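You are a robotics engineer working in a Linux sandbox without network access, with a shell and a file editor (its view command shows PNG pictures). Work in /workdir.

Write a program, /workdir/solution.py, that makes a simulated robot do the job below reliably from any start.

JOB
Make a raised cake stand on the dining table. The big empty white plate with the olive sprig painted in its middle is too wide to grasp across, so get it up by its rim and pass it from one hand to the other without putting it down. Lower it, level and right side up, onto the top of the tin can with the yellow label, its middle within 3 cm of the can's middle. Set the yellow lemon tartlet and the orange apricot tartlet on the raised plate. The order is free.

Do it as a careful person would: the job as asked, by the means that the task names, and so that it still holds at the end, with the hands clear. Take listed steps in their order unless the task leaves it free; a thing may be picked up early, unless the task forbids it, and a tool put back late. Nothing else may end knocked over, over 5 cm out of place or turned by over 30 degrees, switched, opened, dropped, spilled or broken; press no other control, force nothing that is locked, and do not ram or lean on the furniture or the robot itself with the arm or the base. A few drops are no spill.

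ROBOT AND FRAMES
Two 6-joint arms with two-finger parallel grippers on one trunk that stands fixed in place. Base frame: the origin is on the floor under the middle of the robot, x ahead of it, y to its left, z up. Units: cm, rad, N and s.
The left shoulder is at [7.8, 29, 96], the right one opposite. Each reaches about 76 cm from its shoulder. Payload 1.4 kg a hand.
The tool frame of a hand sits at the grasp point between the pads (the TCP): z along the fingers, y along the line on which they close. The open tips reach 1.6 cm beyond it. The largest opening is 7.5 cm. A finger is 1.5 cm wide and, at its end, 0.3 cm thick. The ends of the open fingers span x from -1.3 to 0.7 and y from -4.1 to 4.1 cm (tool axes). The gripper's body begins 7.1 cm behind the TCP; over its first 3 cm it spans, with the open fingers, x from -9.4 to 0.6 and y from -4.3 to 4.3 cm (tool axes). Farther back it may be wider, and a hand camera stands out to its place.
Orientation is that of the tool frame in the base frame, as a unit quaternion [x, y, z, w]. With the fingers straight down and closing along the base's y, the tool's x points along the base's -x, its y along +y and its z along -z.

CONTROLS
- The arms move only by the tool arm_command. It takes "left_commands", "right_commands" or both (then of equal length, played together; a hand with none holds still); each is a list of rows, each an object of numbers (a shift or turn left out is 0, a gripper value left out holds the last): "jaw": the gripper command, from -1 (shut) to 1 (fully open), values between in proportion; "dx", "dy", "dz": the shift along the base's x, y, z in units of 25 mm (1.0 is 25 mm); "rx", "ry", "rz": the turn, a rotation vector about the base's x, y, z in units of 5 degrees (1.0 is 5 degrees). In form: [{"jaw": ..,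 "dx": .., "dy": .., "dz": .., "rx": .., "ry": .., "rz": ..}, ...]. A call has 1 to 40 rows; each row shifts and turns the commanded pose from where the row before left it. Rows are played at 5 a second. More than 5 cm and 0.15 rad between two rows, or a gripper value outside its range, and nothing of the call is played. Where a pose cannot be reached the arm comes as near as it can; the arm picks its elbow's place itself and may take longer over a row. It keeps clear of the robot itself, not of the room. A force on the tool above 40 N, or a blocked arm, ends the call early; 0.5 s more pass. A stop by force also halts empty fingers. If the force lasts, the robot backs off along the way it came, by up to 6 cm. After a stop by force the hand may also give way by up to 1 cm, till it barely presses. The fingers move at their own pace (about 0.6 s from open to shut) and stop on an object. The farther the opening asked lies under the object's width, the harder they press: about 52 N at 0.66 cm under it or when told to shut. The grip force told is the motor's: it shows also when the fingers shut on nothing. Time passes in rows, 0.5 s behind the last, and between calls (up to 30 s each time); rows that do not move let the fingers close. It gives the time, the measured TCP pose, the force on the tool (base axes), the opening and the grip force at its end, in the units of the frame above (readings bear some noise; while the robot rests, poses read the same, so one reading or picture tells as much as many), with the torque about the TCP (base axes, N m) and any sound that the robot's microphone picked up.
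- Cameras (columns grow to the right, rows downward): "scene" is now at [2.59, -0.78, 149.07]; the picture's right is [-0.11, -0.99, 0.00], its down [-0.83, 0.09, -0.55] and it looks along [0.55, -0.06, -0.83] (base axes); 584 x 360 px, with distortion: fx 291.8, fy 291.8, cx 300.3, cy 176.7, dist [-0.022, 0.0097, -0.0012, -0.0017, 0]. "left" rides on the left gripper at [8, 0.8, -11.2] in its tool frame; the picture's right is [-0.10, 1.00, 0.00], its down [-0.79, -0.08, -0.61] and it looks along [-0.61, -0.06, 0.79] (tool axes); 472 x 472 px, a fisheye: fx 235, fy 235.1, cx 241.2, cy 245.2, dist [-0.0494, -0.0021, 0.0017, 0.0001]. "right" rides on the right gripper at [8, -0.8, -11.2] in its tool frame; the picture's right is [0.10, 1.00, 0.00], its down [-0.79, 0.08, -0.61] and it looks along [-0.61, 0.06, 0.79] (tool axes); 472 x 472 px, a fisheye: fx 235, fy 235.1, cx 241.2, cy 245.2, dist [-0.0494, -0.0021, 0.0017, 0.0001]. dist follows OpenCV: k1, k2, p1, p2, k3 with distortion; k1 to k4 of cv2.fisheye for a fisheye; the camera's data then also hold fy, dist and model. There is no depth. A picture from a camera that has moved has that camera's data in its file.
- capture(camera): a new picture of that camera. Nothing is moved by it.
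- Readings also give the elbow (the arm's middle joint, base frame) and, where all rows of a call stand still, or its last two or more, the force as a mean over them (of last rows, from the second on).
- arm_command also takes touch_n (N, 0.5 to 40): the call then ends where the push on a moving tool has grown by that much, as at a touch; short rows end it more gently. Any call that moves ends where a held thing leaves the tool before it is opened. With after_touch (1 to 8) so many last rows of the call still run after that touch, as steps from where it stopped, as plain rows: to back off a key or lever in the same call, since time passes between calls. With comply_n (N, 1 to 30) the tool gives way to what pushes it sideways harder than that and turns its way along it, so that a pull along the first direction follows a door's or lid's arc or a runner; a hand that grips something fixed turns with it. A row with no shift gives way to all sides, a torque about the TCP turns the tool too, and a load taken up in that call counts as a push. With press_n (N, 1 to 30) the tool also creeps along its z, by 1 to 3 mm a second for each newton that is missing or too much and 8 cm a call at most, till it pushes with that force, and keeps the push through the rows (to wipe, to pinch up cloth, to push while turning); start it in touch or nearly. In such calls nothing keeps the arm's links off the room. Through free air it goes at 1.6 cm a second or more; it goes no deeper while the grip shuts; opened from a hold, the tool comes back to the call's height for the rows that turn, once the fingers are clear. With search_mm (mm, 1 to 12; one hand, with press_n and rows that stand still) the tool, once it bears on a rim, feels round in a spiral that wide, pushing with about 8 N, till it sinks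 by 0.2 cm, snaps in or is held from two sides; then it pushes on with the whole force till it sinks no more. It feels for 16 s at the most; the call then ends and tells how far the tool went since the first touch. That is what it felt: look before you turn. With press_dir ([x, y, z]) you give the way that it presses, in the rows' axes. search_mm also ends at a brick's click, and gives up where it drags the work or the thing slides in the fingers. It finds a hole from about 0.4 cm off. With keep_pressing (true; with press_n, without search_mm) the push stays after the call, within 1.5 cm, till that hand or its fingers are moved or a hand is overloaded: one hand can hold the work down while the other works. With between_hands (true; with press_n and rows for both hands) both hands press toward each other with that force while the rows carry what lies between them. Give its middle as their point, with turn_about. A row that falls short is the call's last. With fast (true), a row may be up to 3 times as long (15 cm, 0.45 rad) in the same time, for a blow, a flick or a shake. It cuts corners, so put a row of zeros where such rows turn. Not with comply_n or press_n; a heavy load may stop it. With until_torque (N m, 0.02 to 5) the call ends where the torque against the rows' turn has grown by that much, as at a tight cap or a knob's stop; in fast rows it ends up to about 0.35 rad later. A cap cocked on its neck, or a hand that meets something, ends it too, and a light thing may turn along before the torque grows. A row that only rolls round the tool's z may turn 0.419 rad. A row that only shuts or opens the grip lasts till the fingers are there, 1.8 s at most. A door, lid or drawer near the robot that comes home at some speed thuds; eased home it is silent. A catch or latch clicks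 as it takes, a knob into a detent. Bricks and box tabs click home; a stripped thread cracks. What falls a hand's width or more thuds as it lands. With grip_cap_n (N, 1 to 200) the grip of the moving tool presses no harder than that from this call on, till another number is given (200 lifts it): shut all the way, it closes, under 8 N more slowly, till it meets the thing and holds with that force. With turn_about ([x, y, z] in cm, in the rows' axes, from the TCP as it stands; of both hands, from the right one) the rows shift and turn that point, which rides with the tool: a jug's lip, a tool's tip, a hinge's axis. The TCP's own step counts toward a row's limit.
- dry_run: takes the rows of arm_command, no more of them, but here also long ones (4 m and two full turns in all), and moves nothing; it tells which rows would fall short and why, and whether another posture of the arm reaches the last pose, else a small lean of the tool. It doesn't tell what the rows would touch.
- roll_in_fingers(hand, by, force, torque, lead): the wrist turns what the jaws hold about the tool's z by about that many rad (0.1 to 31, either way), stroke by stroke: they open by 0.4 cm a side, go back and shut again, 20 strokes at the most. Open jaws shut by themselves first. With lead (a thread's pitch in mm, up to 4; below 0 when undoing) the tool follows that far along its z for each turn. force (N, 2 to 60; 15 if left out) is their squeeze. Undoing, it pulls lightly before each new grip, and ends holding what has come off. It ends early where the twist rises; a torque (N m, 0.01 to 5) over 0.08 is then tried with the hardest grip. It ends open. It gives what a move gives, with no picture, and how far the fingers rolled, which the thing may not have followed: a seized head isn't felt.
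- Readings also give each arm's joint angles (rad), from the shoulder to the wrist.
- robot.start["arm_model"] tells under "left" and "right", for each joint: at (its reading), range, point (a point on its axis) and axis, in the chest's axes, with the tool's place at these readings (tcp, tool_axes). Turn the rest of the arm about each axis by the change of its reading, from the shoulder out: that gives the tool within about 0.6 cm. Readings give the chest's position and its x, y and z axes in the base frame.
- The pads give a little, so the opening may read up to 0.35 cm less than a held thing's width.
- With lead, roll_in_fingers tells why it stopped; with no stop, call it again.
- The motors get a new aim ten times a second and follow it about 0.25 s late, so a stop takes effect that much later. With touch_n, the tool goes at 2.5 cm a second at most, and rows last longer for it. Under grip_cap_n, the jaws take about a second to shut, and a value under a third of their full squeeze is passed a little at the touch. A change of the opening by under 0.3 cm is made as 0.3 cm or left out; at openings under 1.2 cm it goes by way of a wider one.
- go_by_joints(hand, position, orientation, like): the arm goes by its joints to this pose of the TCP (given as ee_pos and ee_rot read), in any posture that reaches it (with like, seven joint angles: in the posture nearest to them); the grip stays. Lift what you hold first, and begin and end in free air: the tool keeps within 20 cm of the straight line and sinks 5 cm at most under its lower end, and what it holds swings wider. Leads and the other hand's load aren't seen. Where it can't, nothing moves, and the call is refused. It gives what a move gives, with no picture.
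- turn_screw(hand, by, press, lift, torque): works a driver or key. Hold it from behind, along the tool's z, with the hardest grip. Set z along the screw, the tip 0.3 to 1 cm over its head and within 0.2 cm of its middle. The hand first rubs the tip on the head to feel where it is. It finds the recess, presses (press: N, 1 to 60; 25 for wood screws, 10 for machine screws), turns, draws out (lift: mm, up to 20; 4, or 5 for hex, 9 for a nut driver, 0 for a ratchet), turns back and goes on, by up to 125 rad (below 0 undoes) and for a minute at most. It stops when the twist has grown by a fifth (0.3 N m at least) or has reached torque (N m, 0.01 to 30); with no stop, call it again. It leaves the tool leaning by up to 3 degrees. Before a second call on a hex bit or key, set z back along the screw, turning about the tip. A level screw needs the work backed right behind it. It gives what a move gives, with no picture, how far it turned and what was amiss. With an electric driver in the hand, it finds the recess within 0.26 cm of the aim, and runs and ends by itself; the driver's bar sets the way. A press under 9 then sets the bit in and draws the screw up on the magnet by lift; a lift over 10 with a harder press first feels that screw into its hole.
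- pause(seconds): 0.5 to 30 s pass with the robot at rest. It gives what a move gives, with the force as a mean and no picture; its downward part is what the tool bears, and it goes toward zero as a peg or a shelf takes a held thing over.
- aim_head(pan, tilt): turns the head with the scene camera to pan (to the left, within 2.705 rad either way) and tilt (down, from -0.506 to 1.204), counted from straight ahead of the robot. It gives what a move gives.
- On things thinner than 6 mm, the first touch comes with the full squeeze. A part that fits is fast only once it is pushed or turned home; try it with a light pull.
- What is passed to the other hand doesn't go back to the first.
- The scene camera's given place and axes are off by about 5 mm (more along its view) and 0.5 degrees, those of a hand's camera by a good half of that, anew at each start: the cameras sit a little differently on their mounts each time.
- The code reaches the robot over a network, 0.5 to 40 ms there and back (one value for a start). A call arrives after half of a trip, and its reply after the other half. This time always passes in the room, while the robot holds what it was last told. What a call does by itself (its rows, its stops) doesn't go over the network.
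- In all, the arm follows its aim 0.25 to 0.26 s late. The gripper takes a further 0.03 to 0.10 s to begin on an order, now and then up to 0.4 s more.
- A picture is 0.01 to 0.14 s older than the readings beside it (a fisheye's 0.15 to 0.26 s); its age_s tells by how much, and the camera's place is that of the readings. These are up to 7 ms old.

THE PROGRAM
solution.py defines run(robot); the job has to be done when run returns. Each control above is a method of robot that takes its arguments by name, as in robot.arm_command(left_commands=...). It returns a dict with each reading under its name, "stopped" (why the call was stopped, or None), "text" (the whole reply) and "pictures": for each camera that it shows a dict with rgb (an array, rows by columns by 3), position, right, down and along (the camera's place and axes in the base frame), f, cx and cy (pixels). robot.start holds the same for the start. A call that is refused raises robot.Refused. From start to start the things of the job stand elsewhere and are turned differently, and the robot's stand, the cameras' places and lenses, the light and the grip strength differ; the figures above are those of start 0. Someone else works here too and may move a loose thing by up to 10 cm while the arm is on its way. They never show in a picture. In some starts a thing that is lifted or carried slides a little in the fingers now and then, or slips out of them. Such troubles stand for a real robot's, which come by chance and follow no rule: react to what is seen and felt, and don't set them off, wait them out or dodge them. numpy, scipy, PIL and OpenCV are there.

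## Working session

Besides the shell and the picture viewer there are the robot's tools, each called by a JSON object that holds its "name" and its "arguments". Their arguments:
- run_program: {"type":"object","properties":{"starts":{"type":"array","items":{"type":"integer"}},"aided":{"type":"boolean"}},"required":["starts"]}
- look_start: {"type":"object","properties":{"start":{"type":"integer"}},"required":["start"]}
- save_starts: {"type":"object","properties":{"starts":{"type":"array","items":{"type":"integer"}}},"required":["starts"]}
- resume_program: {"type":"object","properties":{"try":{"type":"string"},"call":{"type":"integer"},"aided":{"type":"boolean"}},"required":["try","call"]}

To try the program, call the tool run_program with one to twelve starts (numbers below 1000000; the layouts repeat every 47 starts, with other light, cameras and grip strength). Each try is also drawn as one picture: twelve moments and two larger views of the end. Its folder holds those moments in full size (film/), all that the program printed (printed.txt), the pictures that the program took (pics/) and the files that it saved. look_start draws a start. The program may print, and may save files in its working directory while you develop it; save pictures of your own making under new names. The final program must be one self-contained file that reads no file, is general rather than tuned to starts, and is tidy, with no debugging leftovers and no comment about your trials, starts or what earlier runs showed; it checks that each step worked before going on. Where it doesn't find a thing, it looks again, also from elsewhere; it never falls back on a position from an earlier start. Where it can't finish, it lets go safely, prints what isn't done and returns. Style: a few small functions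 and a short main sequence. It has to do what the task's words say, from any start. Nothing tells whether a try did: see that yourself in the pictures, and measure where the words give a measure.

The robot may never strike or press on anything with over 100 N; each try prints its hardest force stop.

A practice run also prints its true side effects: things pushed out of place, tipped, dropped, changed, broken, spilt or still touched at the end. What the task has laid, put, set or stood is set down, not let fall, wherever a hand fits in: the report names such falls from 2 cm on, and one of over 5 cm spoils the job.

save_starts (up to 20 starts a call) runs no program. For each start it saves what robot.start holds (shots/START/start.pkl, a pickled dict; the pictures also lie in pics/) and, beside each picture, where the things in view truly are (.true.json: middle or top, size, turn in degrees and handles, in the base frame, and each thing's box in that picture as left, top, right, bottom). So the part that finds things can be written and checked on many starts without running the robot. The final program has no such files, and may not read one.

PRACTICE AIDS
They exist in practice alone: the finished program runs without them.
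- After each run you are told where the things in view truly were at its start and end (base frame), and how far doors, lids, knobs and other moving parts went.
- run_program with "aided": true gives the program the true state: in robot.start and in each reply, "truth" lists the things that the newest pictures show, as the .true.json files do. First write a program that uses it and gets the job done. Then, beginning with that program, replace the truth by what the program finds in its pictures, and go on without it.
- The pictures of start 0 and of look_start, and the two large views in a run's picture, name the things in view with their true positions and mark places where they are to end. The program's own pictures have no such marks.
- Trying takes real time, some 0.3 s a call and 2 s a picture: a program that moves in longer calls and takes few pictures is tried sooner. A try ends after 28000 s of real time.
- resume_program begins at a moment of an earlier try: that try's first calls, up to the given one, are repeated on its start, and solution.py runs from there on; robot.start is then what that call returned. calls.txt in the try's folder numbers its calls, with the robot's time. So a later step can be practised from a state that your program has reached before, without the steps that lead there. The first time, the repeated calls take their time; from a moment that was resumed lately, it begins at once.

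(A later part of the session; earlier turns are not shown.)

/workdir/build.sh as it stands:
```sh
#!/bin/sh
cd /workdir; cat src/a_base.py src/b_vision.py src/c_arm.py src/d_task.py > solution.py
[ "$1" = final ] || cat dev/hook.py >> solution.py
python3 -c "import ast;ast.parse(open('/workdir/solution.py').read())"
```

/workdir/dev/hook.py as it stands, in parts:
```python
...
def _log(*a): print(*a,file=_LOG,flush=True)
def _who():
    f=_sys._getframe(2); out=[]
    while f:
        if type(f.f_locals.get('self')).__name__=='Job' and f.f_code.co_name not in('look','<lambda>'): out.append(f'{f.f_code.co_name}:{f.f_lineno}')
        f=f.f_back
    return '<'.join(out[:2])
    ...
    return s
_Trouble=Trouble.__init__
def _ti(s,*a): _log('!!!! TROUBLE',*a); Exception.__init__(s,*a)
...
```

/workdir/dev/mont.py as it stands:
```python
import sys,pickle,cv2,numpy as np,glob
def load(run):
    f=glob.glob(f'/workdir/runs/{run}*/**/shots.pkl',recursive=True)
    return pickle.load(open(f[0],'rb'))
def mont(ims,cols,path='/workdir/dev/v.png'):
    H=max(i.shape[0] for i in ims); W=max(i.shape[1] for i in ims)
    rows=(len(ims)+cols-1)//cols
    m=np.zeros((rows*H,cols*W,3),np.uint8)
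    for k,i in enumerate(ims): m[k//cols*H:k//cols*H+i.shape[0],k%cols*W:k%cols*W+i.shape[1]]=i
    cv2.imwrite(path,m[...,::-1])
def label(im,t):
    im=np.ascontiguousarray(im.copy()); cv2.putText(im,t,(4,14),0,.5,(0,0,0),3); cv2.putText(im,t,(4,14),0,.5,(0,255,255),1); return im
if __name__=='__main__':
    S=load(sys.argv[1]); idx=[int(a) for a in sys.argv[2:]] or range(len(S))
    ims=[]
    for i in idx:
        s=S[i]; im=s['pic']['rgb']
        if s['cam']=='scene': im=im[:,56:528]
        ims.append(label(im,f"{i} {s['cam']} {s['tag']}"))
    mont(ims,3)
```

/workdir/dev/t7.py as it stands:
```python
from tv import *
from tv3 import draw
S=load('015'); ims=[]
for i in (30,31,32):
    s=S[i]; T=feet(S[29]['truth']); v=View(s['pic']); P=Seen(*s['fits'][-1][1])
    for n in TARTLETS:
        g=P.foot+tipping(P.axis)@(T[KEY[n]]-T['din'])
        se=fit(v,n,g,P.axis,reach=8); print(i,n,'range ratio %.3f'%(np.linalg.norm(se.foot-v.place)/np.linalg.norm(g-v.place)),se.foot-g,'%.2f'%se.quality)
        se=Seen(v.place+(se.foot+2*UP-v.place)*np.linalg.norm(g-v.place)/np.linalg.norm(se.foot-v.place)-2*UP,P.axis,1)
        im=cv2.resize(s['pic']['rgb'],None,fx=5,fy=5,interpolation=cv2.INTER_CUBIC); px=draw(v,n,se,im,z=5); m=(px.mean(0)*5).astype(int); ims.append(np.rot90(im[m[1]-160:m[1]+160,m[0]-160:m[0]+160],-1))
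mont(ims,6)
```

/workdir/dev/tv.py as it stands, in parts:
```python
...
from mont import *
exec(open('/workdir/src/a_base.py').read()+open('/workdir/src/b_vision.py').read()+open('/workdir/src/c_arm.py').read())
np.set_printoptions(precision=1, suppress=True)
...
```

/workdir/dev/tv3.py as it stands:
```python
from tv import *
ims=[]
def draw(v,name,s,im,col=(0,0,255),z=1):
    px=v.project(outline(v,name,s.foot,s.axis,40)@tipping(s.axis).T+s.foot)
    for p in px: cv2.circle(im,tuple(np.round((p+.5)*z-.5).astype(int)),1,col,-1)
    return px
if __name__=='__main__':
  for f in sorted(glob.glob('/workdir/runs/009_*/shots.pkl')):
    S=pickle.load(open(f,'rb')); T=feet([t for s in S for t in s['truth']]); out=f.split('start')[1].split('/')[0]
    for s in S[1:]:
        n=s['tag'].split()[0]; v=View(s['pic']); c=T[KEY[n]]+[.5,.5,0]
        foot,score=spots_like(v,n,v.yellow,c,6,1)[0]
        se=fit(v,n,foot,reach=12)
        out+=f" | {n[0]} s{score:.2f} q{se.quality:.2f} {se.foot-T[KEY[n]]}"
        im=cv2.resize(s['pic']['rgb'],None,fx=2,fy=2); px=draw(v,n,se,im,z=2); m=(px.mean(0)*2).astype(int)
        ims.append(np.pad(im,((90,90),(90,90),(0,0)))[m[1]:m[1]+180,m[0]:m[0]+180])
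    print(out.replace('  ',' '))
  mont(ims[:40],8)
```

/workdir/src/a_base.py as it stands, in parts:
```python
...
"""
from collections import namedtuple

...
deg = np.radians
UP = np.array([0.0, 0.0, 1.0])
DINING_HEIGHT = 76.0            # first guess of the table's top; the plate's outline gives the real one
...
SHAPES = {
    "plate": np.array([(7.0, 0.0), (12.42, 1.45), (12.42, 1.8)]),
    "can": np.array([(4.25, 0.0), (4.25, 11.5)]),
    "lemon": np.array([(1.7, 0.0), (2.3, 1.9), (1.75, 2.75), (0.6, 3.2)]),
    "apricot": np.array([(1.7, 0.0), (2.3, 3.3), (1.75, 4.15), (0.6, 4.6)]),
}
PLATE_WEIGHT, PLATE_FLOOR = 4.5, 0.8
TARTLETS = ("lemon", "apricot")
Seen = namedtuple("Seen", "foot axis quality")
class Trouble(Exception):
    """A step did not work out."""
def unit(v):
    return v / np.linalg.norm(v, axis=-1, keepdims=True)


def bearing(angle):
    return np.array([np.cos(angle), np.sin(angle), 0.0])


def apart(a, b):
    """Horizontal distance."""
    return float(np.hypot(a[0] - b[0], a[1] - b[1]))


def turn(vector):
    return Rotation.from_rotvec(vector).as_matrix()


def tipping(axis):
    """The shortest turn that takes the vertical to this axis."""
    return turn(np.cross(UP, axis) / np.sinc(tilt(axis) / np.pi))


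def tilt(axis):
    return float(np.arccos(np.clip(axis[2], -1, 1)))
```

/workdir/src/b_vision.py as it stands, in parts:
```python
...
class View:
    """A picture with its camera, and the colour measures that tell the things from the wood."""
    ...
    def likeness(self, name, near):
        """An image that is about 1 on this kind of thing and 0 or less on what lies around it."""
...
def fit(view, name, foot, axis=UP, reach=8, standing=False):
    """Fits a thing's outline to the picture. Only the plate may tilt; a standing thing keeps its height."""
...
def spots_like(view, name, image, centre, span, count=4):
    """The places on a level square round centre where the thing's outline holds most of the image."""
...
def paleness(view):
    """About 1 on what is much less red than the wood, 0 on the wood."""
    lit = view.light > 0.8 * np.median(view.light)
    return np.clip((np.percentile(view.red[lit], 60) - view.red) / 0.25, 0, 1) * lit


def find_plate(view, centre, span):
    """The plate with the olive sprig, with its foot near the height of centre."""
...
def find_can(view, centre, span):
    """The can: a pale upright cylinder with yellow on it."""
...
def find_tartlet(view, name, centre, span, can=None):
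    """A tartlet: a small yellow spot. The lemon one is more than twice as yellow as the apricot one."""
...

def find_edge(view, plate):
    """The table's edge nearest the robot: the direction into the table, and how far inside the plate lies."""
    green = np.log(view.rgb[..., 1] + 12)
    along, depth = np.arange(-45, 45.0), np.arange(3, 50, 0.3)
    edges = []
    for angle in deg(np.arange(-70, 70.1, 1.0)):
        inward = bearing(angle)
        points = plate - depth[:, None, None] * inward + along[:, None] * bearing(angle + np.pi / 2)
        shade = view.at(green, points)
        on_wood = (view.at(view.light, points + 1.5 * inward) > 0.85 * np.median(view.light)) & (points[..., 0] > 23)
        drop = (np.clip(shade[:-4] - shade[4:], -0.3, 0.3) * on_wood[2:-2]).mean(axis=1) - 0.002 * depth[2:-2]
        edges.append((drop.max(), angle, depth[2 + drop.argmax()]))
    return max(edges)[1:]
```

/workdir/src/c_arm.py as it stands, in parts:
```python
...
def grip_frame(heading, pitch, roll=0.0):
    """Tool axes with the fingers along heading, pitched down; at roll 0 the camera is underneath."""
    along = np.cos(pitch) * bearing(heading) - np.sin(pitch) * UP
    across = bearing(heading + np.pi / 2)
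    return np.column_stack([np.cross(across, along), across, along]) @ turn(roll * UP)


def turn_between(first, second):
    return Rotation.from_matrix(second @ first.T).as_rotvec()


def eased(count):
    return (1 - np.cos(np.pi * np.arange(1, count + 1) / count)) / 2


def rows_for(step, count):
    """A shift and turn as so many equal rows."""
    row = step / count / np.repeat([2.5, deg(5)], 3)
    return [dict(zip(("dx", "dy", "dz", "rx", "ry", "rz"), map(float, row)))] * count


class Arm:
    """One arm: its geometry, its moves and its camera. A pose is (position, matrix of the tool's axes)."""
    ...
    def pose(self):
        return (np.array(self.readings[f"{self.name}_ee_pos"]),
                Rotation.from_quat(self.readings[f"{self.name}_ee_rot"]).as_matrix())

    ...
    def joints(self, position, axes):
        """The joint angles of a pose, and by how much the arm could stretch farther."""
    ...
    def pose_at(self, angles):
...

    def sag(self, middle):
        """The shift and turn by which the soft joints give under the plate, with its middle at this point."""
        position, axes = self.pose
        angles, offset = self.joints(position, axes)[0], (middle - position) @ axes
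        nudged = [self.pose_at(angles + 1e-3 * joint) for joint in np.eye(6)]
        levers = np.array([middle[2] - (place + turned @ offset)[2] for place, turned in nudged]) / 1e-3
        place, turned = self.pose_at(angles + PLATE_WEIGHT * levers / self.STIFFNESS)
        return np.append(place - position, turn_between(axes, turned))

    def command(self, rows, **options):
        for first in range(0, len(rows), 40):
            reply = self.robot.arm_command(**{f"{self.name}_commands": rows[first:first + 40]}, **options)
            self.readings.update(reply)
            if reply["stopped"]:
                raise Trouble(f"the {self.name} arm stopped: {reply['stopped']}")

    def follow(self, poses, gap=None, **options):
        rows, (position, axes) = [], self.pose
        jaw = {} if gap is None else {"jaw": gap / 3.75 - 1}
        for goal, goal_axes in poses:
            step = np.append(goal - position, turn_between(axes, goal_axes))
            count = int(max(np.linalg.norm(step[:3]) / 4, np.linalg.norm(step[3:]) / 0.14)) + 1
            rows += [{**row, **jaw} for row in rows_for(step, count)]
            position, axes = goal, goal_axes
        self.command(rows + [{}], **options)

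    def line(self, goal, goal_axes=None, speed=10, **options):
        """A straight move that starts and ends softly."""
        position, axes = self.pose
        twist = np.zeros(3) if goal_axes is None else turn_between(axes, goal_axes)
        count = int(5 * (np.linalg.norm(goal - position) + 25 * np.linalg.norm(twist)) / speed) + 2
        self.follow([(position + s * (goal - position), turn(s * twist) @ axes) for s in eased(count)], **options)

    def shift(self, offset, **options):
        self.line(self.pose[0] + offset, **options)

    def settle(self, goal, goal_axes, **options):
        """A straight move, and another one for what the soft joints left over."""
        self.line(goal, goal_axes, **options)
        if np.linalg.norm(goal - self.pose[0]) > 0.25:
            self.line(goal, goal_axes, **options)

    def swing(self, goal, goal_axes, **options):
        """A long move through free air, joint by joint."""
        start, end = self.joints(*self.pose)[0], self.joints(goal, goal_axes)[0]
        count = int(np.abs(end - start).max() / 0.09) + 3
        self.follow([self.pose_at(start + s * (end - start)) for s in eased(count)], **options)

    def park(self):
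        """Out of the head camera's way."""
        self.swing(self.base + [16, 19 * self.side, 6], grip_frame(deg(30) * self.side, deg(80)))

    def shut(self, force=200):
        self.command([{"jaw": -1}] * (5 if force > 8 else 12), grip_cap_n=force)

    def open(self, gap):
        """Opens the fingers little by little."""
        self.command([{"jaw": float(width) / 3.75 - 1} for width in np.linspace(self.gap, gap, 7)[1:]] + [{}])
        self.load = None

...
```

View /workdir/dev/v.png

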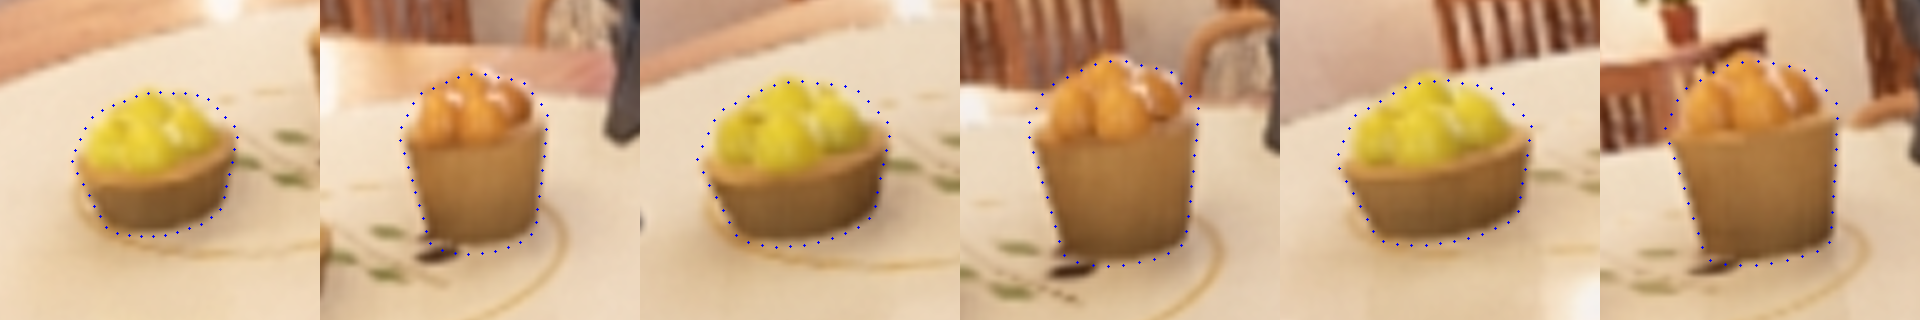

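```bash
cd /workdir && python3 - <<'EOF'
p='src/a_base.py'; s=open(p).read()
s=s.replace('[(1.7, 0.0), (2.3, 1.9), (1.75, 2.75), (0.6, 3.2)]','[(1.6, 0.0), (2.15, 1.6), (1.65, 2.55), (0.5, 3.15)]').replace('[(1.7, 0.0), (2.3, 3.3), (1.75, 4.15), (0.6, 4.6)]','[(1.55, 0.0), (2.08, 3.05), (1.6, 3.95), (0.5, 4.55)]')
open(p,'w').write(s)
EOF
cd dev; python3 t7.py; python3 tv3.py | cut -c1-150; python3 tv.py | grep -v hand | sed 's/ q[01]\.[0-9]*//g'
```

```text
30 lemon range ratio 1.040 [ 0.8 -0.8 -0.7] 0.78
30 apricot range ratio 1.032 [ 0.5 -0.8 -0.6] 0.83
31 lemon range ratio 1.034 [ 0.6 -0.6 -0.5] 0.79
31 apricot range ratio 1.018 [ 0.3 -0.4 -0.3] 0.86
32 lemon range ratio 1.023 [ 0.4 -0.4 -0.4] 0.78
32 apricot range ratio 1.010 [ 0.1 -0.2 -0.3] 0.85
1 | l s0.91 q0.86 [-1.  0.8 1.5] | l s0.88 q0.88 [-0.9 0.8 1.2] | a s0.34 q0.71 [-1.4 0.7 1.4] | a s0.37 q0.73 [-1.  0.7 0.8]
10 | l s0.66 q0.88 [-0.6 -0.5 -0.3] | l s0.73 q0.82 [-0.4 -0.3 -0.4] | a s0.30 q0.73 [-0.1 -0.1 -0.7]
12 | l s0.88 q0.88 [-1.4 0.7 0.9] | l s0.87 q0.93 [-1.1 0.6 0.4] | a s0.34 q0.64 [-0.7 0.5 0. ] | a s0.40 q0.61 [-0.4 0.5 -0.2]
19 | l s0.67 q0.61 [-0.6 0.5 -0.4] | l s0.69 q0.72 [-0.8 0.6 -0.2] | a s0.33 q0.61 [-0.9 1.3 -0.1]
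2 | l s0.95 q0.92 [-0.2 -0.9 2. ] | l s0.99 q0.93 [-0.4 -0.8 1.5] | a s0.36 q0.73 [ 0.5 -0.2 1.9] | a s0.35 q0.67 [ 0.2 -0.2 1.7]
27 | l s0.58 q0.82 [-0.8 1. -1. ] | l s0.66 q0.82 [-0.6 0.6 -0.9] | a s0.27 q0.71 [-2.7 1.5 -0.6]
28 | l s0.89 q0.90 [-0.9 0.5 0.6] | l s0.82 q0.91 [-0.4 0.4 0.1] | a s0.35 q0.74 [-0.6 0.3 0.6]
29 | l s0.93 q0.87 [ 0.7 -0.2 1.7] | a s0.36 q0.71 [-0.4 0.  2.1] | a s0.33 q0.62 [-0.3 -0.1 1.3]
3 | l s0.94 q0.85 [-0.3 -0.4 2.3] | l s1.06 q0.82 [-0.6 -0.4 1.9] | a s0.39 q0.60 [-0.  0.4 2.1] | a s0.30 q0.57 [-0.2 0.4 1.9]
31 | l s0.83 q0.71 [ 0.8 -0.4 0.5] | l s0.86 q0.72 [-0.4 -0.2 0.8] | a s0.30 q0.60 [-0.9 -0.4 1.2] | a s0.29 q0.66 [-1.2 -0.2 1. ]
43 | l s0.86 q0.81 [-1.4 0.5 0.4] | l s0.89 q0.84 [-1.2 0.7 0.3] | a s0.35 q0.62 [-0.5 -0. -0.6] | a s0.30 q0.61 [-1.  0.4 -0. ]
6 | l s1.01 q0.97 [-0.3 -0.9 1.3] | l s0.83 q0.87 [-0.1 -0.8 0.8] | a s0.34 q0.63 [ 0.5 -0.3 0.7] | a s0.31 q0.57 [ 0.4 -0.1 0.5]
  1 P[-1.8 -0.5 0.9] C[-1.6 -1.1 1. ] L[-1.4 -0.6 0.9] A[-1.4 -0.8 0.9] edge -2 in 9.6
 10 P[-1. -0.1 0.6] C[-1. -0.4 0.6] L[-1.1 -0.3 0.6] A[-0.5 -0.2 0.6] edge -1 in 17.1
 12 P[0.6 0.3 1.8] C[0.4 0.2 1.9] L[0.8 0.5 1.8] A[0.5 0.8 1.8] edge -1 in 9.6
 19 P[ 0.8 -0.7 1.1] C[ 0.5 -0.6 1.1] L[ 0.9 -0.4 1.1] A[ 0.5 -0.1 1.1] edge -46 in 9.3
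  2 P[0.3 0.6 1.3] C[0.2 0.4 1.4] L[0.7 0.6 1.3] A[0.7 0.9 1.3] edge -1 in 10.5
 27 P[-0.6 0.7 1.1] C[-0.5 0.4 1.2] L[-0.4 0.4 1.1] A[-0.4 0.5 1.1] edge -1 in 12.3
 28 P[ 0.4 0.8 -0.1] C[ 0.5 0.5 -0.1] L[ 0.5 0.8 -0.1] A[ 1.  1.1 -0.1] edge -2 in 10.8
 29 P[-0.6 0.6 1.1] C[-0.4 0.4 1.1] LNONE A[-0.5 0.8 1.1] edge -1 in 15.3
  3 P[-1.4 -0.5 1. ] C[-1.7 -0.8 1.1] L[-1.5 -0.4 1. ] A[-1.1 -0.8 1. ] edge -1 in 10.2
 31 P[0.3 0.7 0.5] C[-0.1 0.6 0.6] L[0.8 0.8 0.5] A[0.4 0.7 0.5] edge -46 in 8.4
 43 P[-0.9 0.1 0.9] C[-0.9 -0.1 0.9] L[-0.6 -0.1 0.9] A[-0.2 -0.2 0.9] edge -2 in 12.9
  6 P[-0.6 -0.1 1.2] C[-0.7 -0.3 1.2] L[-0.4 0.1 1.2] A[-0.2 0.1 1.2] edge 43 in 8.7
```

```bash
cd /workdir && python3 - <<'EOF'
p='src/c_arm.py'; s=open(p).read()
a=s.index('    def sag('); b=s.index('    def command(')
s=s[:a]+'''    def sag(self, pose, middle):
        """The shift and turn by which the soft joints give under a plate whose middle (tool axes) is this."""
        angles = self.joints(*pose)[0]
        position, axes = self.pose_at(angles)
        nudged = [self.pose_at(angles + 1e-3 * joint) for joint in np.eye(6)]
        levers = np.array([(position - place + (axes - turned) @ middle)[2] for place, turned in nudged]) / 1e-3
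        place, turned = self.pose_at(angles + PLATE_WEIGHT * levers / self.STIFFNESS)
        return np.append(place - position, turn_between(axes, turned))

'''+s[b:]
a=s.index('    def command('); b=s.index('    def follow(')
s=s[:a]+'''    def command(self, rows, **options):
        for first in range(0, len(rows), 40):
            reply = self.robot.arm_command(**{f"{self.name}_commands": rows[first:first + 40]}, **options)
            self.readings.update(reply)
            if reply["stopped"]:
                raise Trouble(f"the {self.name} arm {reply['stopped']}")

'''+s[b:]
s=s.replace('''        self.swing(self.base + [16, 19 * self.side, 6], grip_frame(deg(30) * self.side, deg(80)))
''','''        place = self.base + [16, 19 * self.side, 6]
        if np.linalg.norm(place - self.pose[0]) > 3:
            self.swing(place, grip_frame(deg(30) * self.side, deg(80)))
''')
s=s.replace('''def eased(''','''def moved(pose, step):
    return pose[0] + step[:3], turn(step[3:]) @ pose[1]


def eased(''')
open(p,'w').write(s)
p='src/b_vision.py'; s=open(p).read()
s=s.replace('''def find_edge(''','''def tartlets_on(view, plate):
    """The feet of the tartlets that stand on the plate, by name."""
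    spots = spots_like(view, "apricot", view.yellow, plate.foot + PLATE_FLOOR * UP, 10, count=3)
    return {"lemon" if score > 0.4 else "apricot": foot for foot, score in spots[::-1]
            if score > 0.13 and apart(foot, plate.foot) < 10}


def find_edge(''')
open(p,'w').write(s)
EOF
cat > src/d_task.py <<'EOF'


# ---------------------------------------------------------------- planning

LEVEL_PITCH = deg(12)           # fingers that hold the rim at this pitch hold the plate level
RIM_GRIP = (9.7, 1.0)           # where they hold it: distance from its middle, height over its foot
SCOOP = dict(pitch=deg(23), roll=deg(87))   # only the lower finger's tip is near the table
GRIP_HEIGHT = {"lemon": 2.1, "apricot": 2.9}
SOFT_GRIP = 2.5                 # N; far too little to dent a tartlet
CAN_HEIGHT = SHAPES["can"][-1, 1]
CARRY_HEIGHT = CAN_HEIGHT + 5
STATION = (52, 0)               # both hands reach a plate that is held over this place


def rim_pose(arm, plate, heading, distance=RIM_GRIP[0], height=RIM_GRIP[1], pitch=LEVEL_PITCH, roll=deg(90)):
    """The hand at the plate's rim, one finger over the other."""
    lean = tipping(plate.axis)
    return (plate.foot + lean @ (height * UP - distance * bearing(heading)),
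            lean @ grip_frame(heading, pitch, -arm.side * roll))


def backed(pose, distance):
    """A pose farther back along the fingers."""
    return pose[0] - distance * pose[1][:, 2], pose[1]


def over(pose, height):
    """A pose on the slanted way down to a tartlet."""
    return pose[0] + height * (UP - 0.3 * unit(pose[1][:, 2] * [1, 1, 0])), pose[1]


def level_at(foot):
    return Seen(foot, UP, 1.0)


def direction(start, goal):
    return np.arctan2(goal[1] - start[1], goal[0] - start[0])


def holding_heading(arm, foot):
    """The heading at which the arm holds a level plate there, and can let go of it, most easily."""
    def merit(heading):
        grip = rim_pose(arm, level_at(foot), heading)
        return arm.ease(grip, backed(grip, 7))
    return max(direction(arm.base, foot) - arm.side * deg(np.arange(-10, 60, 2.5)), key=merit)


def scooping_heading(arm, plate, inward, inside):
    """The heading for getting under the rim, and whether the fingertip has the table under it there."""
    on_top = lambda heading: inside - 11.2 * np.cos(heading - inward) > 1

    def merit(heading):
        ease = arm.ease(*[rim_pose(arm, plate, heading, distance, 2.3, **SCOOP) for distance in (15.5, 10)],
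                        *[rim_pose(arm, plate, heading, height=height) for height in (5, 12)])
        return min(ease, 0.25) + 0.01 * ease + 0.12 * on_top(heading)
    heading = max(direction(arm.base, plate.foot) + deg(np.arange(-20, 70, 2.5)), key=merit)
    return heading, on_top(heading)


def clearance(pose, gap, things):
    """The least room between the hand, taken as a set of balls, and the things (name: foot)."""
    balls = [(-4.4, 0, -12.5, 3.3), (-4.4, 0, -17, 4), (8.9, 0, -12.4, 2), (4, 0, -12, 1.2)]
    for side in (1, -1):
        balls += [(-2, 2 * side, -8.5, 2.8), (-7, 2 * side, -8.5, 2.8)]
        balls += [(x, side * (gap / 2 + y), z, r) for x, y, z, r in (
            (-0.3, 0.3, 0.8, 0.9), (-0.5, 0.7, -2, 1.3), (-3.5, 0.7, -2.5, 1.3),
            (-1, 1.2, -5.5, 1.9), (-4.4, 1.2, -5.5, 1.9), (-7.6, 1.2, -6.5, 1.9))]
    balls = np.array(balls)
    middles, room = pose[0] + balls[:, :3] @ pose[1].T, np.inf
    for name, foot in things.items():
        beside = np.linalg.norm((middles - foot)[:, :2], axis=1) - SHAPES[name][:, 0].max()
        above = middles[:, 2] - foot[2] - SHAPES[name][-1, 1]
        room = min(room, (np.hypot(np.maximum(beside, 0), np.maximum(above, 0)) - balls[:, 3]).min())
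    return room


def tartlet_axes(arm, name, foot, things):
    """How the hand is turned so that it reaches a tartlet and keeps clear of the things near it."""
    straight = direction(arm.base, foot)

    def merit(angles):
        grip = foot + GRIP_HEIGHT[name] * UP, grip_frame(*angles)
        room = min(clearance(over(grip, height), 7.5, things) for height in (0, 5))
        return (min(room, 3) + 10 * min(arm.ease(grip, over(grip, 10)), 0.15)
                - 0.3 * abs(angles[0] - straight) - 2 * abs(angles[1] - deg(46)))
    pitches = deg(np.arange(38 if name == "lemon" else 32, 49, 2))
    return grip_frame(*max(product(straight + deg(np.arange(-60, 61, 6)), pitches), key=merit))


def free_place(plate, axes, others):
    """A place on the plate's flat floor, counted from its foot, where the fingers clear the other tartlet."""
    heading = direction(np.zeros(3), axes[:, 2])
    places = [3.9 * bearing(heading + deg(angle)) for angle in (105, -105, 125, -125, 80, -80, 150, -150, 180, 0)]

    def merit(place):
        room = clearance((plate.foot + place + 3.2 * UP, axes), 5.8, others)
        return min([room, 0.7] + [apart(plate.foot + place, foot) - 5 for foot in others.values()])
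    return max(places, key=merit) + PLATE_FLOOR * UP


# ---------------------------------------------------------------- the job

class Job:
    """The steps. Each does nothing if it is not needed, and raises Trouble if it does not work out."""

    def __init__(self, robot):
        self.robot, readings = robot, dict(robot.start)
        self.left, self.right = Arm(robot, "left", readings), Arm(robot, "right", readings)
        self.table, self.pan = DINING_HEIGHT, None
        self.can = None             # foot of the can, as last seen
        self.rest = None            # where the plate lay
        self.plate_grip = None      # the plate in the axes of the hand that holds it
        self.tartlet_grip = None    # the hand's height over the held tartlet's foot, and its axes
        self.passed = False
        self.tries = dict.fromkeys(TARTLETS, 0)

    # -- looking

    def look(self, pan=0.0):
        if pan != self.pan:
            self.robot.aim_head(pan=pan, tilt=0.95)
            self.pan = pan
        return View(self.robot.capture(camera="scene")["pictures"]["scene"])

    def search(self, finder, what):
        """Looks ahead and, if that shows nothing, to both sides."""
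        for pan in (0.0, -0.4, 0.4):
            view = self.look(pan)
            seen = finder(view)
            if seen:
                return seen, view
        raise Trouble(f"the {what} is not to be seen")

    def above(self, place, height=0.0):
        return np.array([place[0], place[1], self.table + height])

    def spot_can(self, view):
        can = find_can(view, self.above((60, 0)), 38)
        if can:
            self.can = can.foot
        return can

    def raised_plate(self, view):
        """The plate, if it lies on the can."""
        plate = self.can is not None and find_plate(view, self.can + CAN_HEIGHT * UP, 6)
        on_can = plate and abs(plate.foot[2] - self.can[2] - CAN_HEIGHT) < 2.5 and tilt(plate.axis) < deg(5)
        return plate if on_can else None

    def held_plate(self, arm, view=None):
        """The plate as the head camera sees it in this hand."""
        position, axes = arm.pose
        foot = position + axes @ self.plate_grip.foot
        plate = fit(view or self.look(), "plate", foot, axes @ self.plate_grip.axis, reach=12)
        if arm.gap < 0.1 or plate.quality < 0.35 or np.linalg.norm(plate.foot - foot) > 5:
            raise Trouble(f"the plate is not to be seen in the {arm.name} hand")
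        self.note_grip(arm, plate)
        return plate

    def note_grip(self, arm, plate):
        position, axes = arm.pose
        arm.load = "plate"
        self.plate_grip = Seen((plate.foot - position) @ axes, plate.axis @ axes, plate.quality)

    @staticmethod
    def plate_from(arm, near):
        """The plate as this hand's camera sees it, which makes up for the errors of the arm's readings."""
        view = arm.look()
        plate = fit(view, "plate", near.foot, near.axis, reach=24)
        if plate.quality < 0.35 or apart(plate.foot, near.foot) > 4:
            raise Trouble(f"the plate is not where the {arm.name} hand expects it")
        return plate

    # -- the plate

    def carry(self, arm, foot):
        """Brings the held plate, level, to this place."""
        heading, plate = holding_heading(arm, foot), self.held_plate(arm)
        for _ in range(3):
            if tilt(plate.axis) < deg(1.7) and np.linalg.norm(plate.foot - foot) < 0.9:
                break
            (position, axes), middle = arm.pose, self.plate_grip.foot
            spin = turn((heading - direction(position, plate.foot)) * UP) @ tipping(plate.axis).T
            goal = foot + spin @ (position - plate.foot), spin @ axes
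            arm.line(*moved(goal, arm.sag(arm.pose, middle) - arm.sag(goal, middle)), speed=9)
            plate = self.held_plate(arm)
        return plate

    def pinch(self, arm, plate):
        arm.shut()
        if arm.gap < 0.1:
            raise Trouble(f"the {arm.name} hand missed the rim")
        self.note_grip(arm, plate)

    def scoop(self, arm, seen, heading, on_top):
        """Slides the lower finger along the table under the rim."""
        arm.swing(*rim_pose(arm, seen, heading, 19, 12, **SCOOP), gap=3.0)
        plate = self.plate_from(arm, seen)
        for distance, height in ((16.5, 5), (15, 3)):
            arm.settle(*rim_pose(arm, plate, heading, distance, height, **SCOOP))
            plate = self.plate_from(arm, plate)
        goal = rim_pose(arm, plate, heading, height=2.5, **SCOOP)[0]
        if on_top:
            press = dict(press_n=2, press_dir=[0, 0, -1])
            arm.settle(*rim_pose(arm, plate, heading, 12.1, 2.8, **SCOOP), speed=4)
            arm.command([{}] * 4, **press)
            arm.shift((goal - arm.pose[0]) * [1, 1, 0], speed=2.5, **press)
        else:
            arm.settle(*rim_pose(arm, plate, heading, 13, 2.5, **SCOOP), speed=4)
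            arm.line(goal, speed=2.5)
        return self.plate_from(arm, plate)

    def take_rim(self, arm, seen):
        """Takes the rim of a plate that is off the table."""
        heading, plate = holding_heading(arm, seen.foot), seen
        arm.swing(*rim_pose(arm, plate, heading, 20, 12), gap=5.5)
        for distance, height in ((16, 8), (16, 6)):
            plate = self.plate_from(arm, plate)
            arm.settle(*rim_pose(arm, plate, heading, distance, height))
        grip = rim_pose(arm, self.plate_from(arm, plate), heading)
        arm.settle(*backed(grip, 6), speed=5)
        arm.settle(*grip, speed=4)
        self.pinch(arm, seen)

    def lift_plate(self):
        arm = self.right
        if "plate" in (self.left.load, self.right.load) or self.passed and self.raised_plate(self.look()):
            return
        seen, view = self.search(lambda view: find_plate(view, self.above((55, -10)), 50), "plate")
        self.table, self.rest, self.passed = seen.foot[2], seen.foot, False
        self.spot_can(view)
        heading, on_top = scooping_heading(arm, seen, *find_edge(view, seen.foot))
        plate = self.scoop(arm, seen, heading, on_top)
        self.pinch(arm, plate)
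        lifted = rim_pose(arm, plate, heading, height=8)
        arm.line(*moved(lifted, -arm.sag(lifted, self.plate_grip.foot)), speed=6)
        self.note_grip(arm, level_at(arm.pose[0] + RIM_GRIP[0] * bearing(heading) - 2 * UP))
        self.carry(arm, self.above(self.rest, CARRY_HEIGHT))

    def hand_over(self):
        giver, taker = self.right, self.left
        if giver.load != "plate":
            return
        if taker.load != "plate":
            self.take_rim(taker, self.carry(giver, self.above(STATION, CARRY_HEIGHT)))
        plate = self.held_plate(taker)
        sags = [arm.sag(arm.pose, (plate.foot - arm.pose[0]) @ arm.pose[1]) for arm in (taker, giver)]
        reply = self.robot.arm_command(left_commands=rows_for(-sags[0], 10), right_commands=rows_for(sags[1], 10))
        taker.readings.update(reply)
        self.held_plate(taker)
        self.withdraw(giver)
        self.passed = True

    def can_is_below(self, arm):
        """Whether the hand's camera sees the can under the middle of the plate that it holds."""
        position, axes = arm.pose
        middle = self.above(position + RIM_GRIP[0] * unit(axes[:, 2] * [1, 1, 0]))
        can = find_can(arm.look(), middle, 5)
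        return can and apart(can.foot, middle) < 3

    def set_down(self, arm, foot):
        """Lowers the held plate till its foot is there, lets the support take its weight and lets go."""
        plate = self.carry(arm, foot + 2 * UP)
        arm.shift(foot - plate.foot, speed=2)
        arm.command(rows_for(arm.sag(arm.pose, self.plate_grip.foot), 12))
        self.withdraw(arm)

    def set_on_can(self):
        arm = self.left
        if arm.load != "plate":
            return
        for _ in range(4):
            before = self.can
            if before is not None:
                self.carry(arm, self.above(before, CARRY_HEIGHT))
                if self.can_is_below(arm):
                    break
            self.carry(arm, self.above((48, 27), CARRY_HEIGHT))
            self.search(self.spot_can, "can")
            if before is not None and apart(before, self.can) < 1.2:
                self.carry(arm, self.above(self.can, CARRY_HEIGHT))
                break
        else:
            raise Trouble("the can does not stay in one place")
        self.set_down(arm, self.above(self.can, CAN_HEIGHT))

    # -- the tartlets

    def spot_tartlet(self, name):
        """Where a tartlet stands on the table, and what stands around it."""
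        view, arm = self.look(), self.left
        can = self.spot_can(view)
        found = {each: find_tartlet(view, each, self.above((58, 8)), 36, can) for each in TARTLETS}
        seen = found[name] if self.tries[name] != 3 else None
        for x, y, heading in ((50, 24, -35), (42, 8, 0), (45, 30, 10)):
            if not seen:
                arm.swing(self.above((x, y), 23), grip_frame(deg(heading), deg(50)), gap=7.5)
                seen = find_tartlet(arm.look(), name, self.above((x, y)) + 10 * bearing(deg(heading)), 24)
        if not seen:
            raise Trouble(f"the {name} tartlet is not to be seen")
        things = {each: thing.foot for each, thing in found.items() if thing and each != name}
        return seen.foot, things if self.can is None else {**things, "can": self.can}

    def pick_tartlet(self, name):
        arm = self.left
        self.tries[name] += 1
        foot, things = self.spot_tartlet(name)
        axes = tartlet_axes(arm, name, foot, things)
        grip = foot + GRIP_HEIGHT[name] * UP, axes
        arm.swing(*over(grip, 18), gap=7.5)
        for height in (11, 5):
            arm.settle(*over(grip, height))
            seen = find_tartlet(arm.look(), name, foot, 6)
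            if not seen or apart(seen.foot, foot) > 4.5:
                raise Trouble(f"the {name} tartlet is not where it was")
            foot = seen.foot
            grip = foot + GRIP_HEIGHT[name] * UP, axes
        arm.settle(*grip, speed=5)
        arm.shut(SOFT_GRIP)
        if not 3 < arm.gap < 5.2:
            raise Trouble(f"the fingers missed the {name} tartlet")
        arm.load, self.tartlet_grip = name, (arm.pose[0][2] - foot[2], axes)
        arm.line(*over(grip, 17), speed=8)

    def place_tartlet(self):
        arm, station = self.left, self.above(STATION, CARRY_HEIGHT)
        heading, (height, axes) = direction(arm.base, station), self.tartlet_grip
        axes = turn((heading - direction(np.zeros(3), axes[:, 2])) * UP) @ axes
        arm.line(station + 10 * UP - 22 * bearing(heading - 0.4), axes, speed=14)
        plate = self.carry(self.right, station)
        place = free_place(plate, axes, tartlets_on(self.look(), plate)) + (height - 0.2) * UP
        for lift in (7, 3):
            arm.settle(*over((plate.foot + place, axes), lift))
            plate = self.plate_from(arm, plate)
        arm.settle(plate.foot + place, axes, speed=3)
        self.withdraw(arm)

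    def serve(self, name):
        """Sets a tartlet on the plate that the right hand holds."""
        while self.right.load == "plate" and self.left.load != "plate":
            if not self.left.load:
                view = self.look()
                if name in tartlets_on(view, self.held_plate(self.right, view)) or self.tries[name] >= 5:
                    return
                self.carry(self.right, self.above(self.rest, CARRY_HEIGHT))
                self.pick_tartlet(name)
            self.place_tartlet()

    # -- clearing up

    def withdraw(self, arm):
        """Opens the hand, takes it away from whatever it was at and parks it."""
        position, axes = arm.pose
        if position[0] > arm.base[0] + 20 or arm.side * position[1] < 40:
            steep = axes[2, 2] < -0.47
            arm.open(max(arm.gap, 5.8 if steep else 5))
            if not steep:
                arm.line(*backed(arm.pose, 8), speed=5)
            rise = max(self.table + CARRY_HEIGHT + 10 - arm.pose[0][2], 0)
            arm.line(*over(arm.pose, rise), speed=8)
        arm.load = None
        arm.park()

    def clear_hands(self):
        """Takes away each hand that holds nothing, or no longer does."""
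        for arm in (self.left, self.right):
            if not arm.load or arm.gap < (0.1 if arm.load == "plate" else 3):
                self.withdraw(arm)

    def shortcomings(self):
        view = self.look()
        plate = self.raised_plate(view)
        if not plate:
            return ["the plate is not on the can"]
        faults = [f"the {name} tartlet is not on the plate" for name in TARTLETS if name not in tartlets_on(view, plate)]
        return faults + ["the plate is off the can's middle"] * (apart(plate.foot, self.can) > 2.5)


def run(robot):
    job = Job(robot)
    job.left.park()
    job.right.park()
    for _ in range(12):
        try:
            job.clear_hands()
            job.lift_plate()
            for name in TARTLETS:
                job.serve(name)
            job.hand_over()
            job.set_on_can()
            faults = job.shortcomings()
            if "the plate is not on the can" not in faults:
                break
        except Trouble as trouble:
            faults = [str(trouble)]
            print("Trying again:", trouble)
    print("Not done: " + "; ".join(faults) if faults else "Done.")
EOF
sed -i 's/^from collections import namedtuple/from collections import namedtuple\nfrom itertools import product/' src/a_base.py
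cat > dev/t8.py <<'EOF'
from tv import *
exec(open('/workdir/src/d_task.py').read())
S=load('015')
for i,s in enumerate(S):
    if s['cam']=='scene' and s.get('fits') and s['fits'][0][0]=='plate' and i in(8,17,19,28,29,39,44,51):
        v=View(s['pic']); P=Seen(*s['fits'][0][1])
        print(i,[(f-P.foot,round(float(sc),2)) for f,sc in spots_like(v,'apricot',v.yellow,P.foot+.8*UP,10,3)])
for i in (33,45):
    s=S[i]['state']; p=np.array(s['left_ee_pos']); R=Rotation.from_quat(s['left_ee_rot']).as_matrix(); m=p+9.7*unit(R[:,2]*[1,1,0]); m[2]=76.8
    print(m,find_can(View(S[i]['pic']),m,5 if i==45 else 20))
EOF
cd dev; python3 t8.py
```

```text
8 [(array([-0.4,  0.4,  0.8]), 0.06), (array([-6.8, -7.6,  0.8]), 0.04), (array([-8.4,  6.8,  0.8]), 0.03)]
17 [(array([0.4, 3.6, 0.8]), 0.46), (array([-7.6, -8.4,  0.8]), 0.02), (array([-4.4, -5.2,  0.8]), 0.01)]
19 [(array([2.8, 2.8, 0.8]), 0.45), (array([-6.8, -7.6,  0.8]), 0.04), (array([-9.2,  6. ,  0.8]), 0.03)]
28 [(array([0.4, 3.6, 0.8]), 0.42), (array([-1.2, -2.8,  0.8]), 0.21), (array([-8.4, -8.4,  0.8]), 0.02)]
29 [(array([0.4, 3.6, 0.8]), 0.44), (array([-2. , -3.6,  0.8]), 0.21), (array([-8.4, -8.4,  0.8]), 0.03)]
39 [(array([-2. ,  3.6,  0.8]), 0.48), (array([ 0.4, -2.8,  0.8]), 0.18), (array([9.2, 2.8, 0.8]), 0.03)]
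44 [(array([1.2, 3.6, 0.8]), 0.39), (array([-2.8, -2.8,  0.8]), 0.23), (array([-9.2, 10. ,  0.8]), 0.04)]
51 [(array([0.4, 3.6, 0.8]), 0.41), (array([-2.8, -2.8,  0.8]), 0.23), (array([-9.2, 10. ,  0.8]), 0.02)]
[52.4  0.  76.8] Seen(foot=array([ 61.8, -13.4,  78.4]), axis=array([0., 0., 1.]), quality=np.float64(0.625))
[ 61.8 -13.   76.8] Seen(foot=array([ 65.1, -18.6,  73.6]), axis=array([0., 0., 1.]), quality=np.float64(0.425))
```

```bash
cd /workdir/dev && cat > t8.py <<'EOF'
from tv import *
from tv3 import draw
S=load('015'); v=View(S[45]['pic']); m=np.array([61.8,-13,76.8])
print(spots_like(v,'can',paleness(v),m,5,3), spots_like(v,'can',paleness(v),m+1.5*UP,5,3))
g=lambda a: np.repeat((np.clip(a,0,1)*255).astype(np.uint8)[...,None],3,2)
im=S[45]['pic']['rgb'].copy(); draw(v,'can',Seen(m,UP,1),im); draw(v,'can',find_can(v,m,5),im,(255,0,0))
mont([im,g(paleness(v)),g(v.likeness('can',m))],3)
EOF
python3 t8.py
```

```text
[(array([ 61.6, -14.8,  76.8]), np.float32(0.36340773))] [(array([ 62.4, -14.8,  78.3]), np.float32(0.35481098))]
```

View /workdir/dev/v.png

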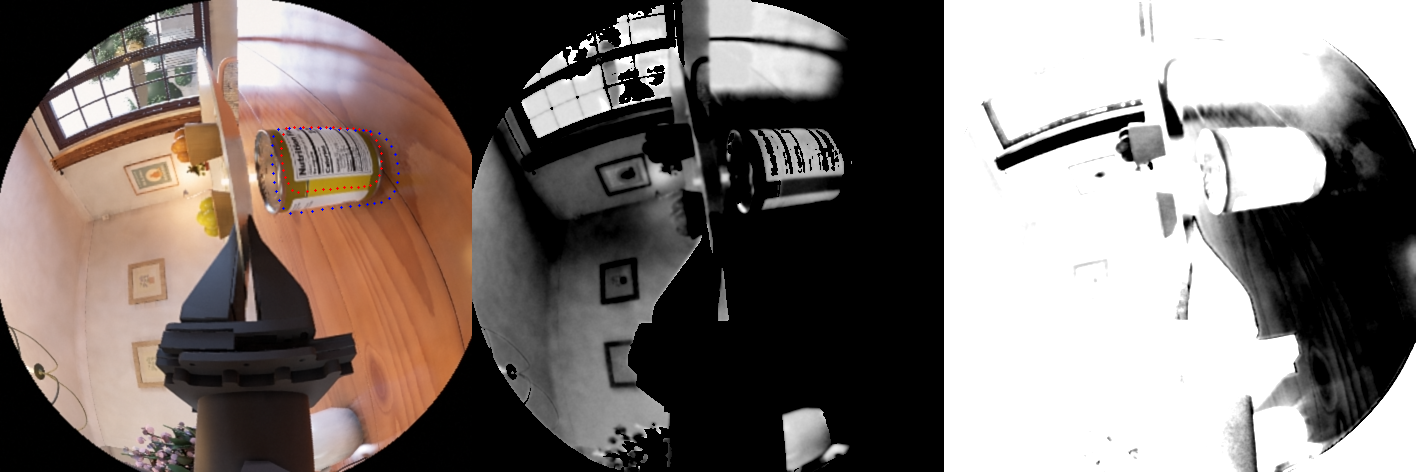

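```bash
cd /workdir && python3 - <<'EOF'
p='src/d_task.py'; s=open(p).read()
a=s.index('    def can_is_below('); b=s.index('    def set_down(')
s=s[:a]+'''    def can_is_below(self, arm, plate):
        """Whether the hand's camera sees the can under the middle of the level plate that it holds."""
        position, axes = arm.pose
        lean = axes @ grip_frame(0, LEVEL_PITCH, -arm.side * deg(90)).T
        foot = position + lean @ [RIM_GRIP[0], 0, self.table - plate.foot[2] - RIM_GRIP[1]]
        can = fit(arm.look(), "can", foot, lean @ UP, reach=20)
        return can.quality > 0.4 and apart(can.foot, foot) < 2.5

'''+s[b:]
s=s.replace('''            if before is not None:
                self.carry(arm, self.above(before, CARRY_HEIGHT))
                if self.can_is_below(arm):
                    break
''','''            if before is not None and self.can_is_below(arm, self.carry(arm, self.above(before, CARRY_HEIGHT))):
                break
''')
open(p,'w').write(s)
p='src/b_vision.py'; s=open(p).read()
s=s.replace('''    return {"lemon" if score > 0.4 else "apricot": foot for foot, score in spots[::-1]
            if score > 0.13 and apart(foot, plate.foot) < 10}
''','''    spots = [(foot, score) for foot, score in spots if score > 0.12 and apart(foot, plate.foot) < 10]
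    names = TARTLETS[1:] if len(spots) == 1 and spots[0][1] < 0.32 else TARTLETS
    return {name: foot for name, (foot, _) in zip(names, spots)}
''')
open(p,'w').write(s)
p='dev/hook.py'; s=open(p).read()
s=s.replace('''_Trouble=Trouble''','''_ton=tartlets_on
def tartlets_on(view,plate):
    r=_ton(view,plate); _log('      on plate',list(r),[round(float(x[1]),2) for x in spots_like(view,"apricot",view.yellow,plate.foot+PLATE_FLOOR*UP,10,count=3)]); return r
_Trouble=Trouble''').replace("'look','<lambda>'","'look','<lambda>','held_plate'")
s+='''
def print(*a,_p=print,**k):
    if k or not str(a[0]).startswith('Trying'): _p(*a,**k)
'''
open(p,'w').write(s)
EOF
./build.sh; cat > dev/rep.py <<'EOF'
import sys,glob,re
for d in sorted(glob.glob(f'/workdir/runs/{sys.argv[1]}_*'),key=lambda d:int(d.split('start')[1])):
    L=open(d+'/log.txt').read().split('\n'); out=[]
    for i,l in enumerate(L):
        if l.startswith('!!!!'):
            prev=[x for x in L[:i] if x.startswith('#')][-1]
            out.append(prev.split()[0]+' '+prev.split()[1]+' '+re.sub(r'stopped in row \d+ \(\w+ hand\): ','',l[13:]).replace('; the commanded pose is now the measured one','')[:70])
    print(d.split('start')[1],len([l for l in L if l.startswith('#')]),'calls',*['\n      '+o for o in out[:6]],f'(+{len(out)-6})' if len(out)>6 else '')
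EOF
```

```text
(no output)
```

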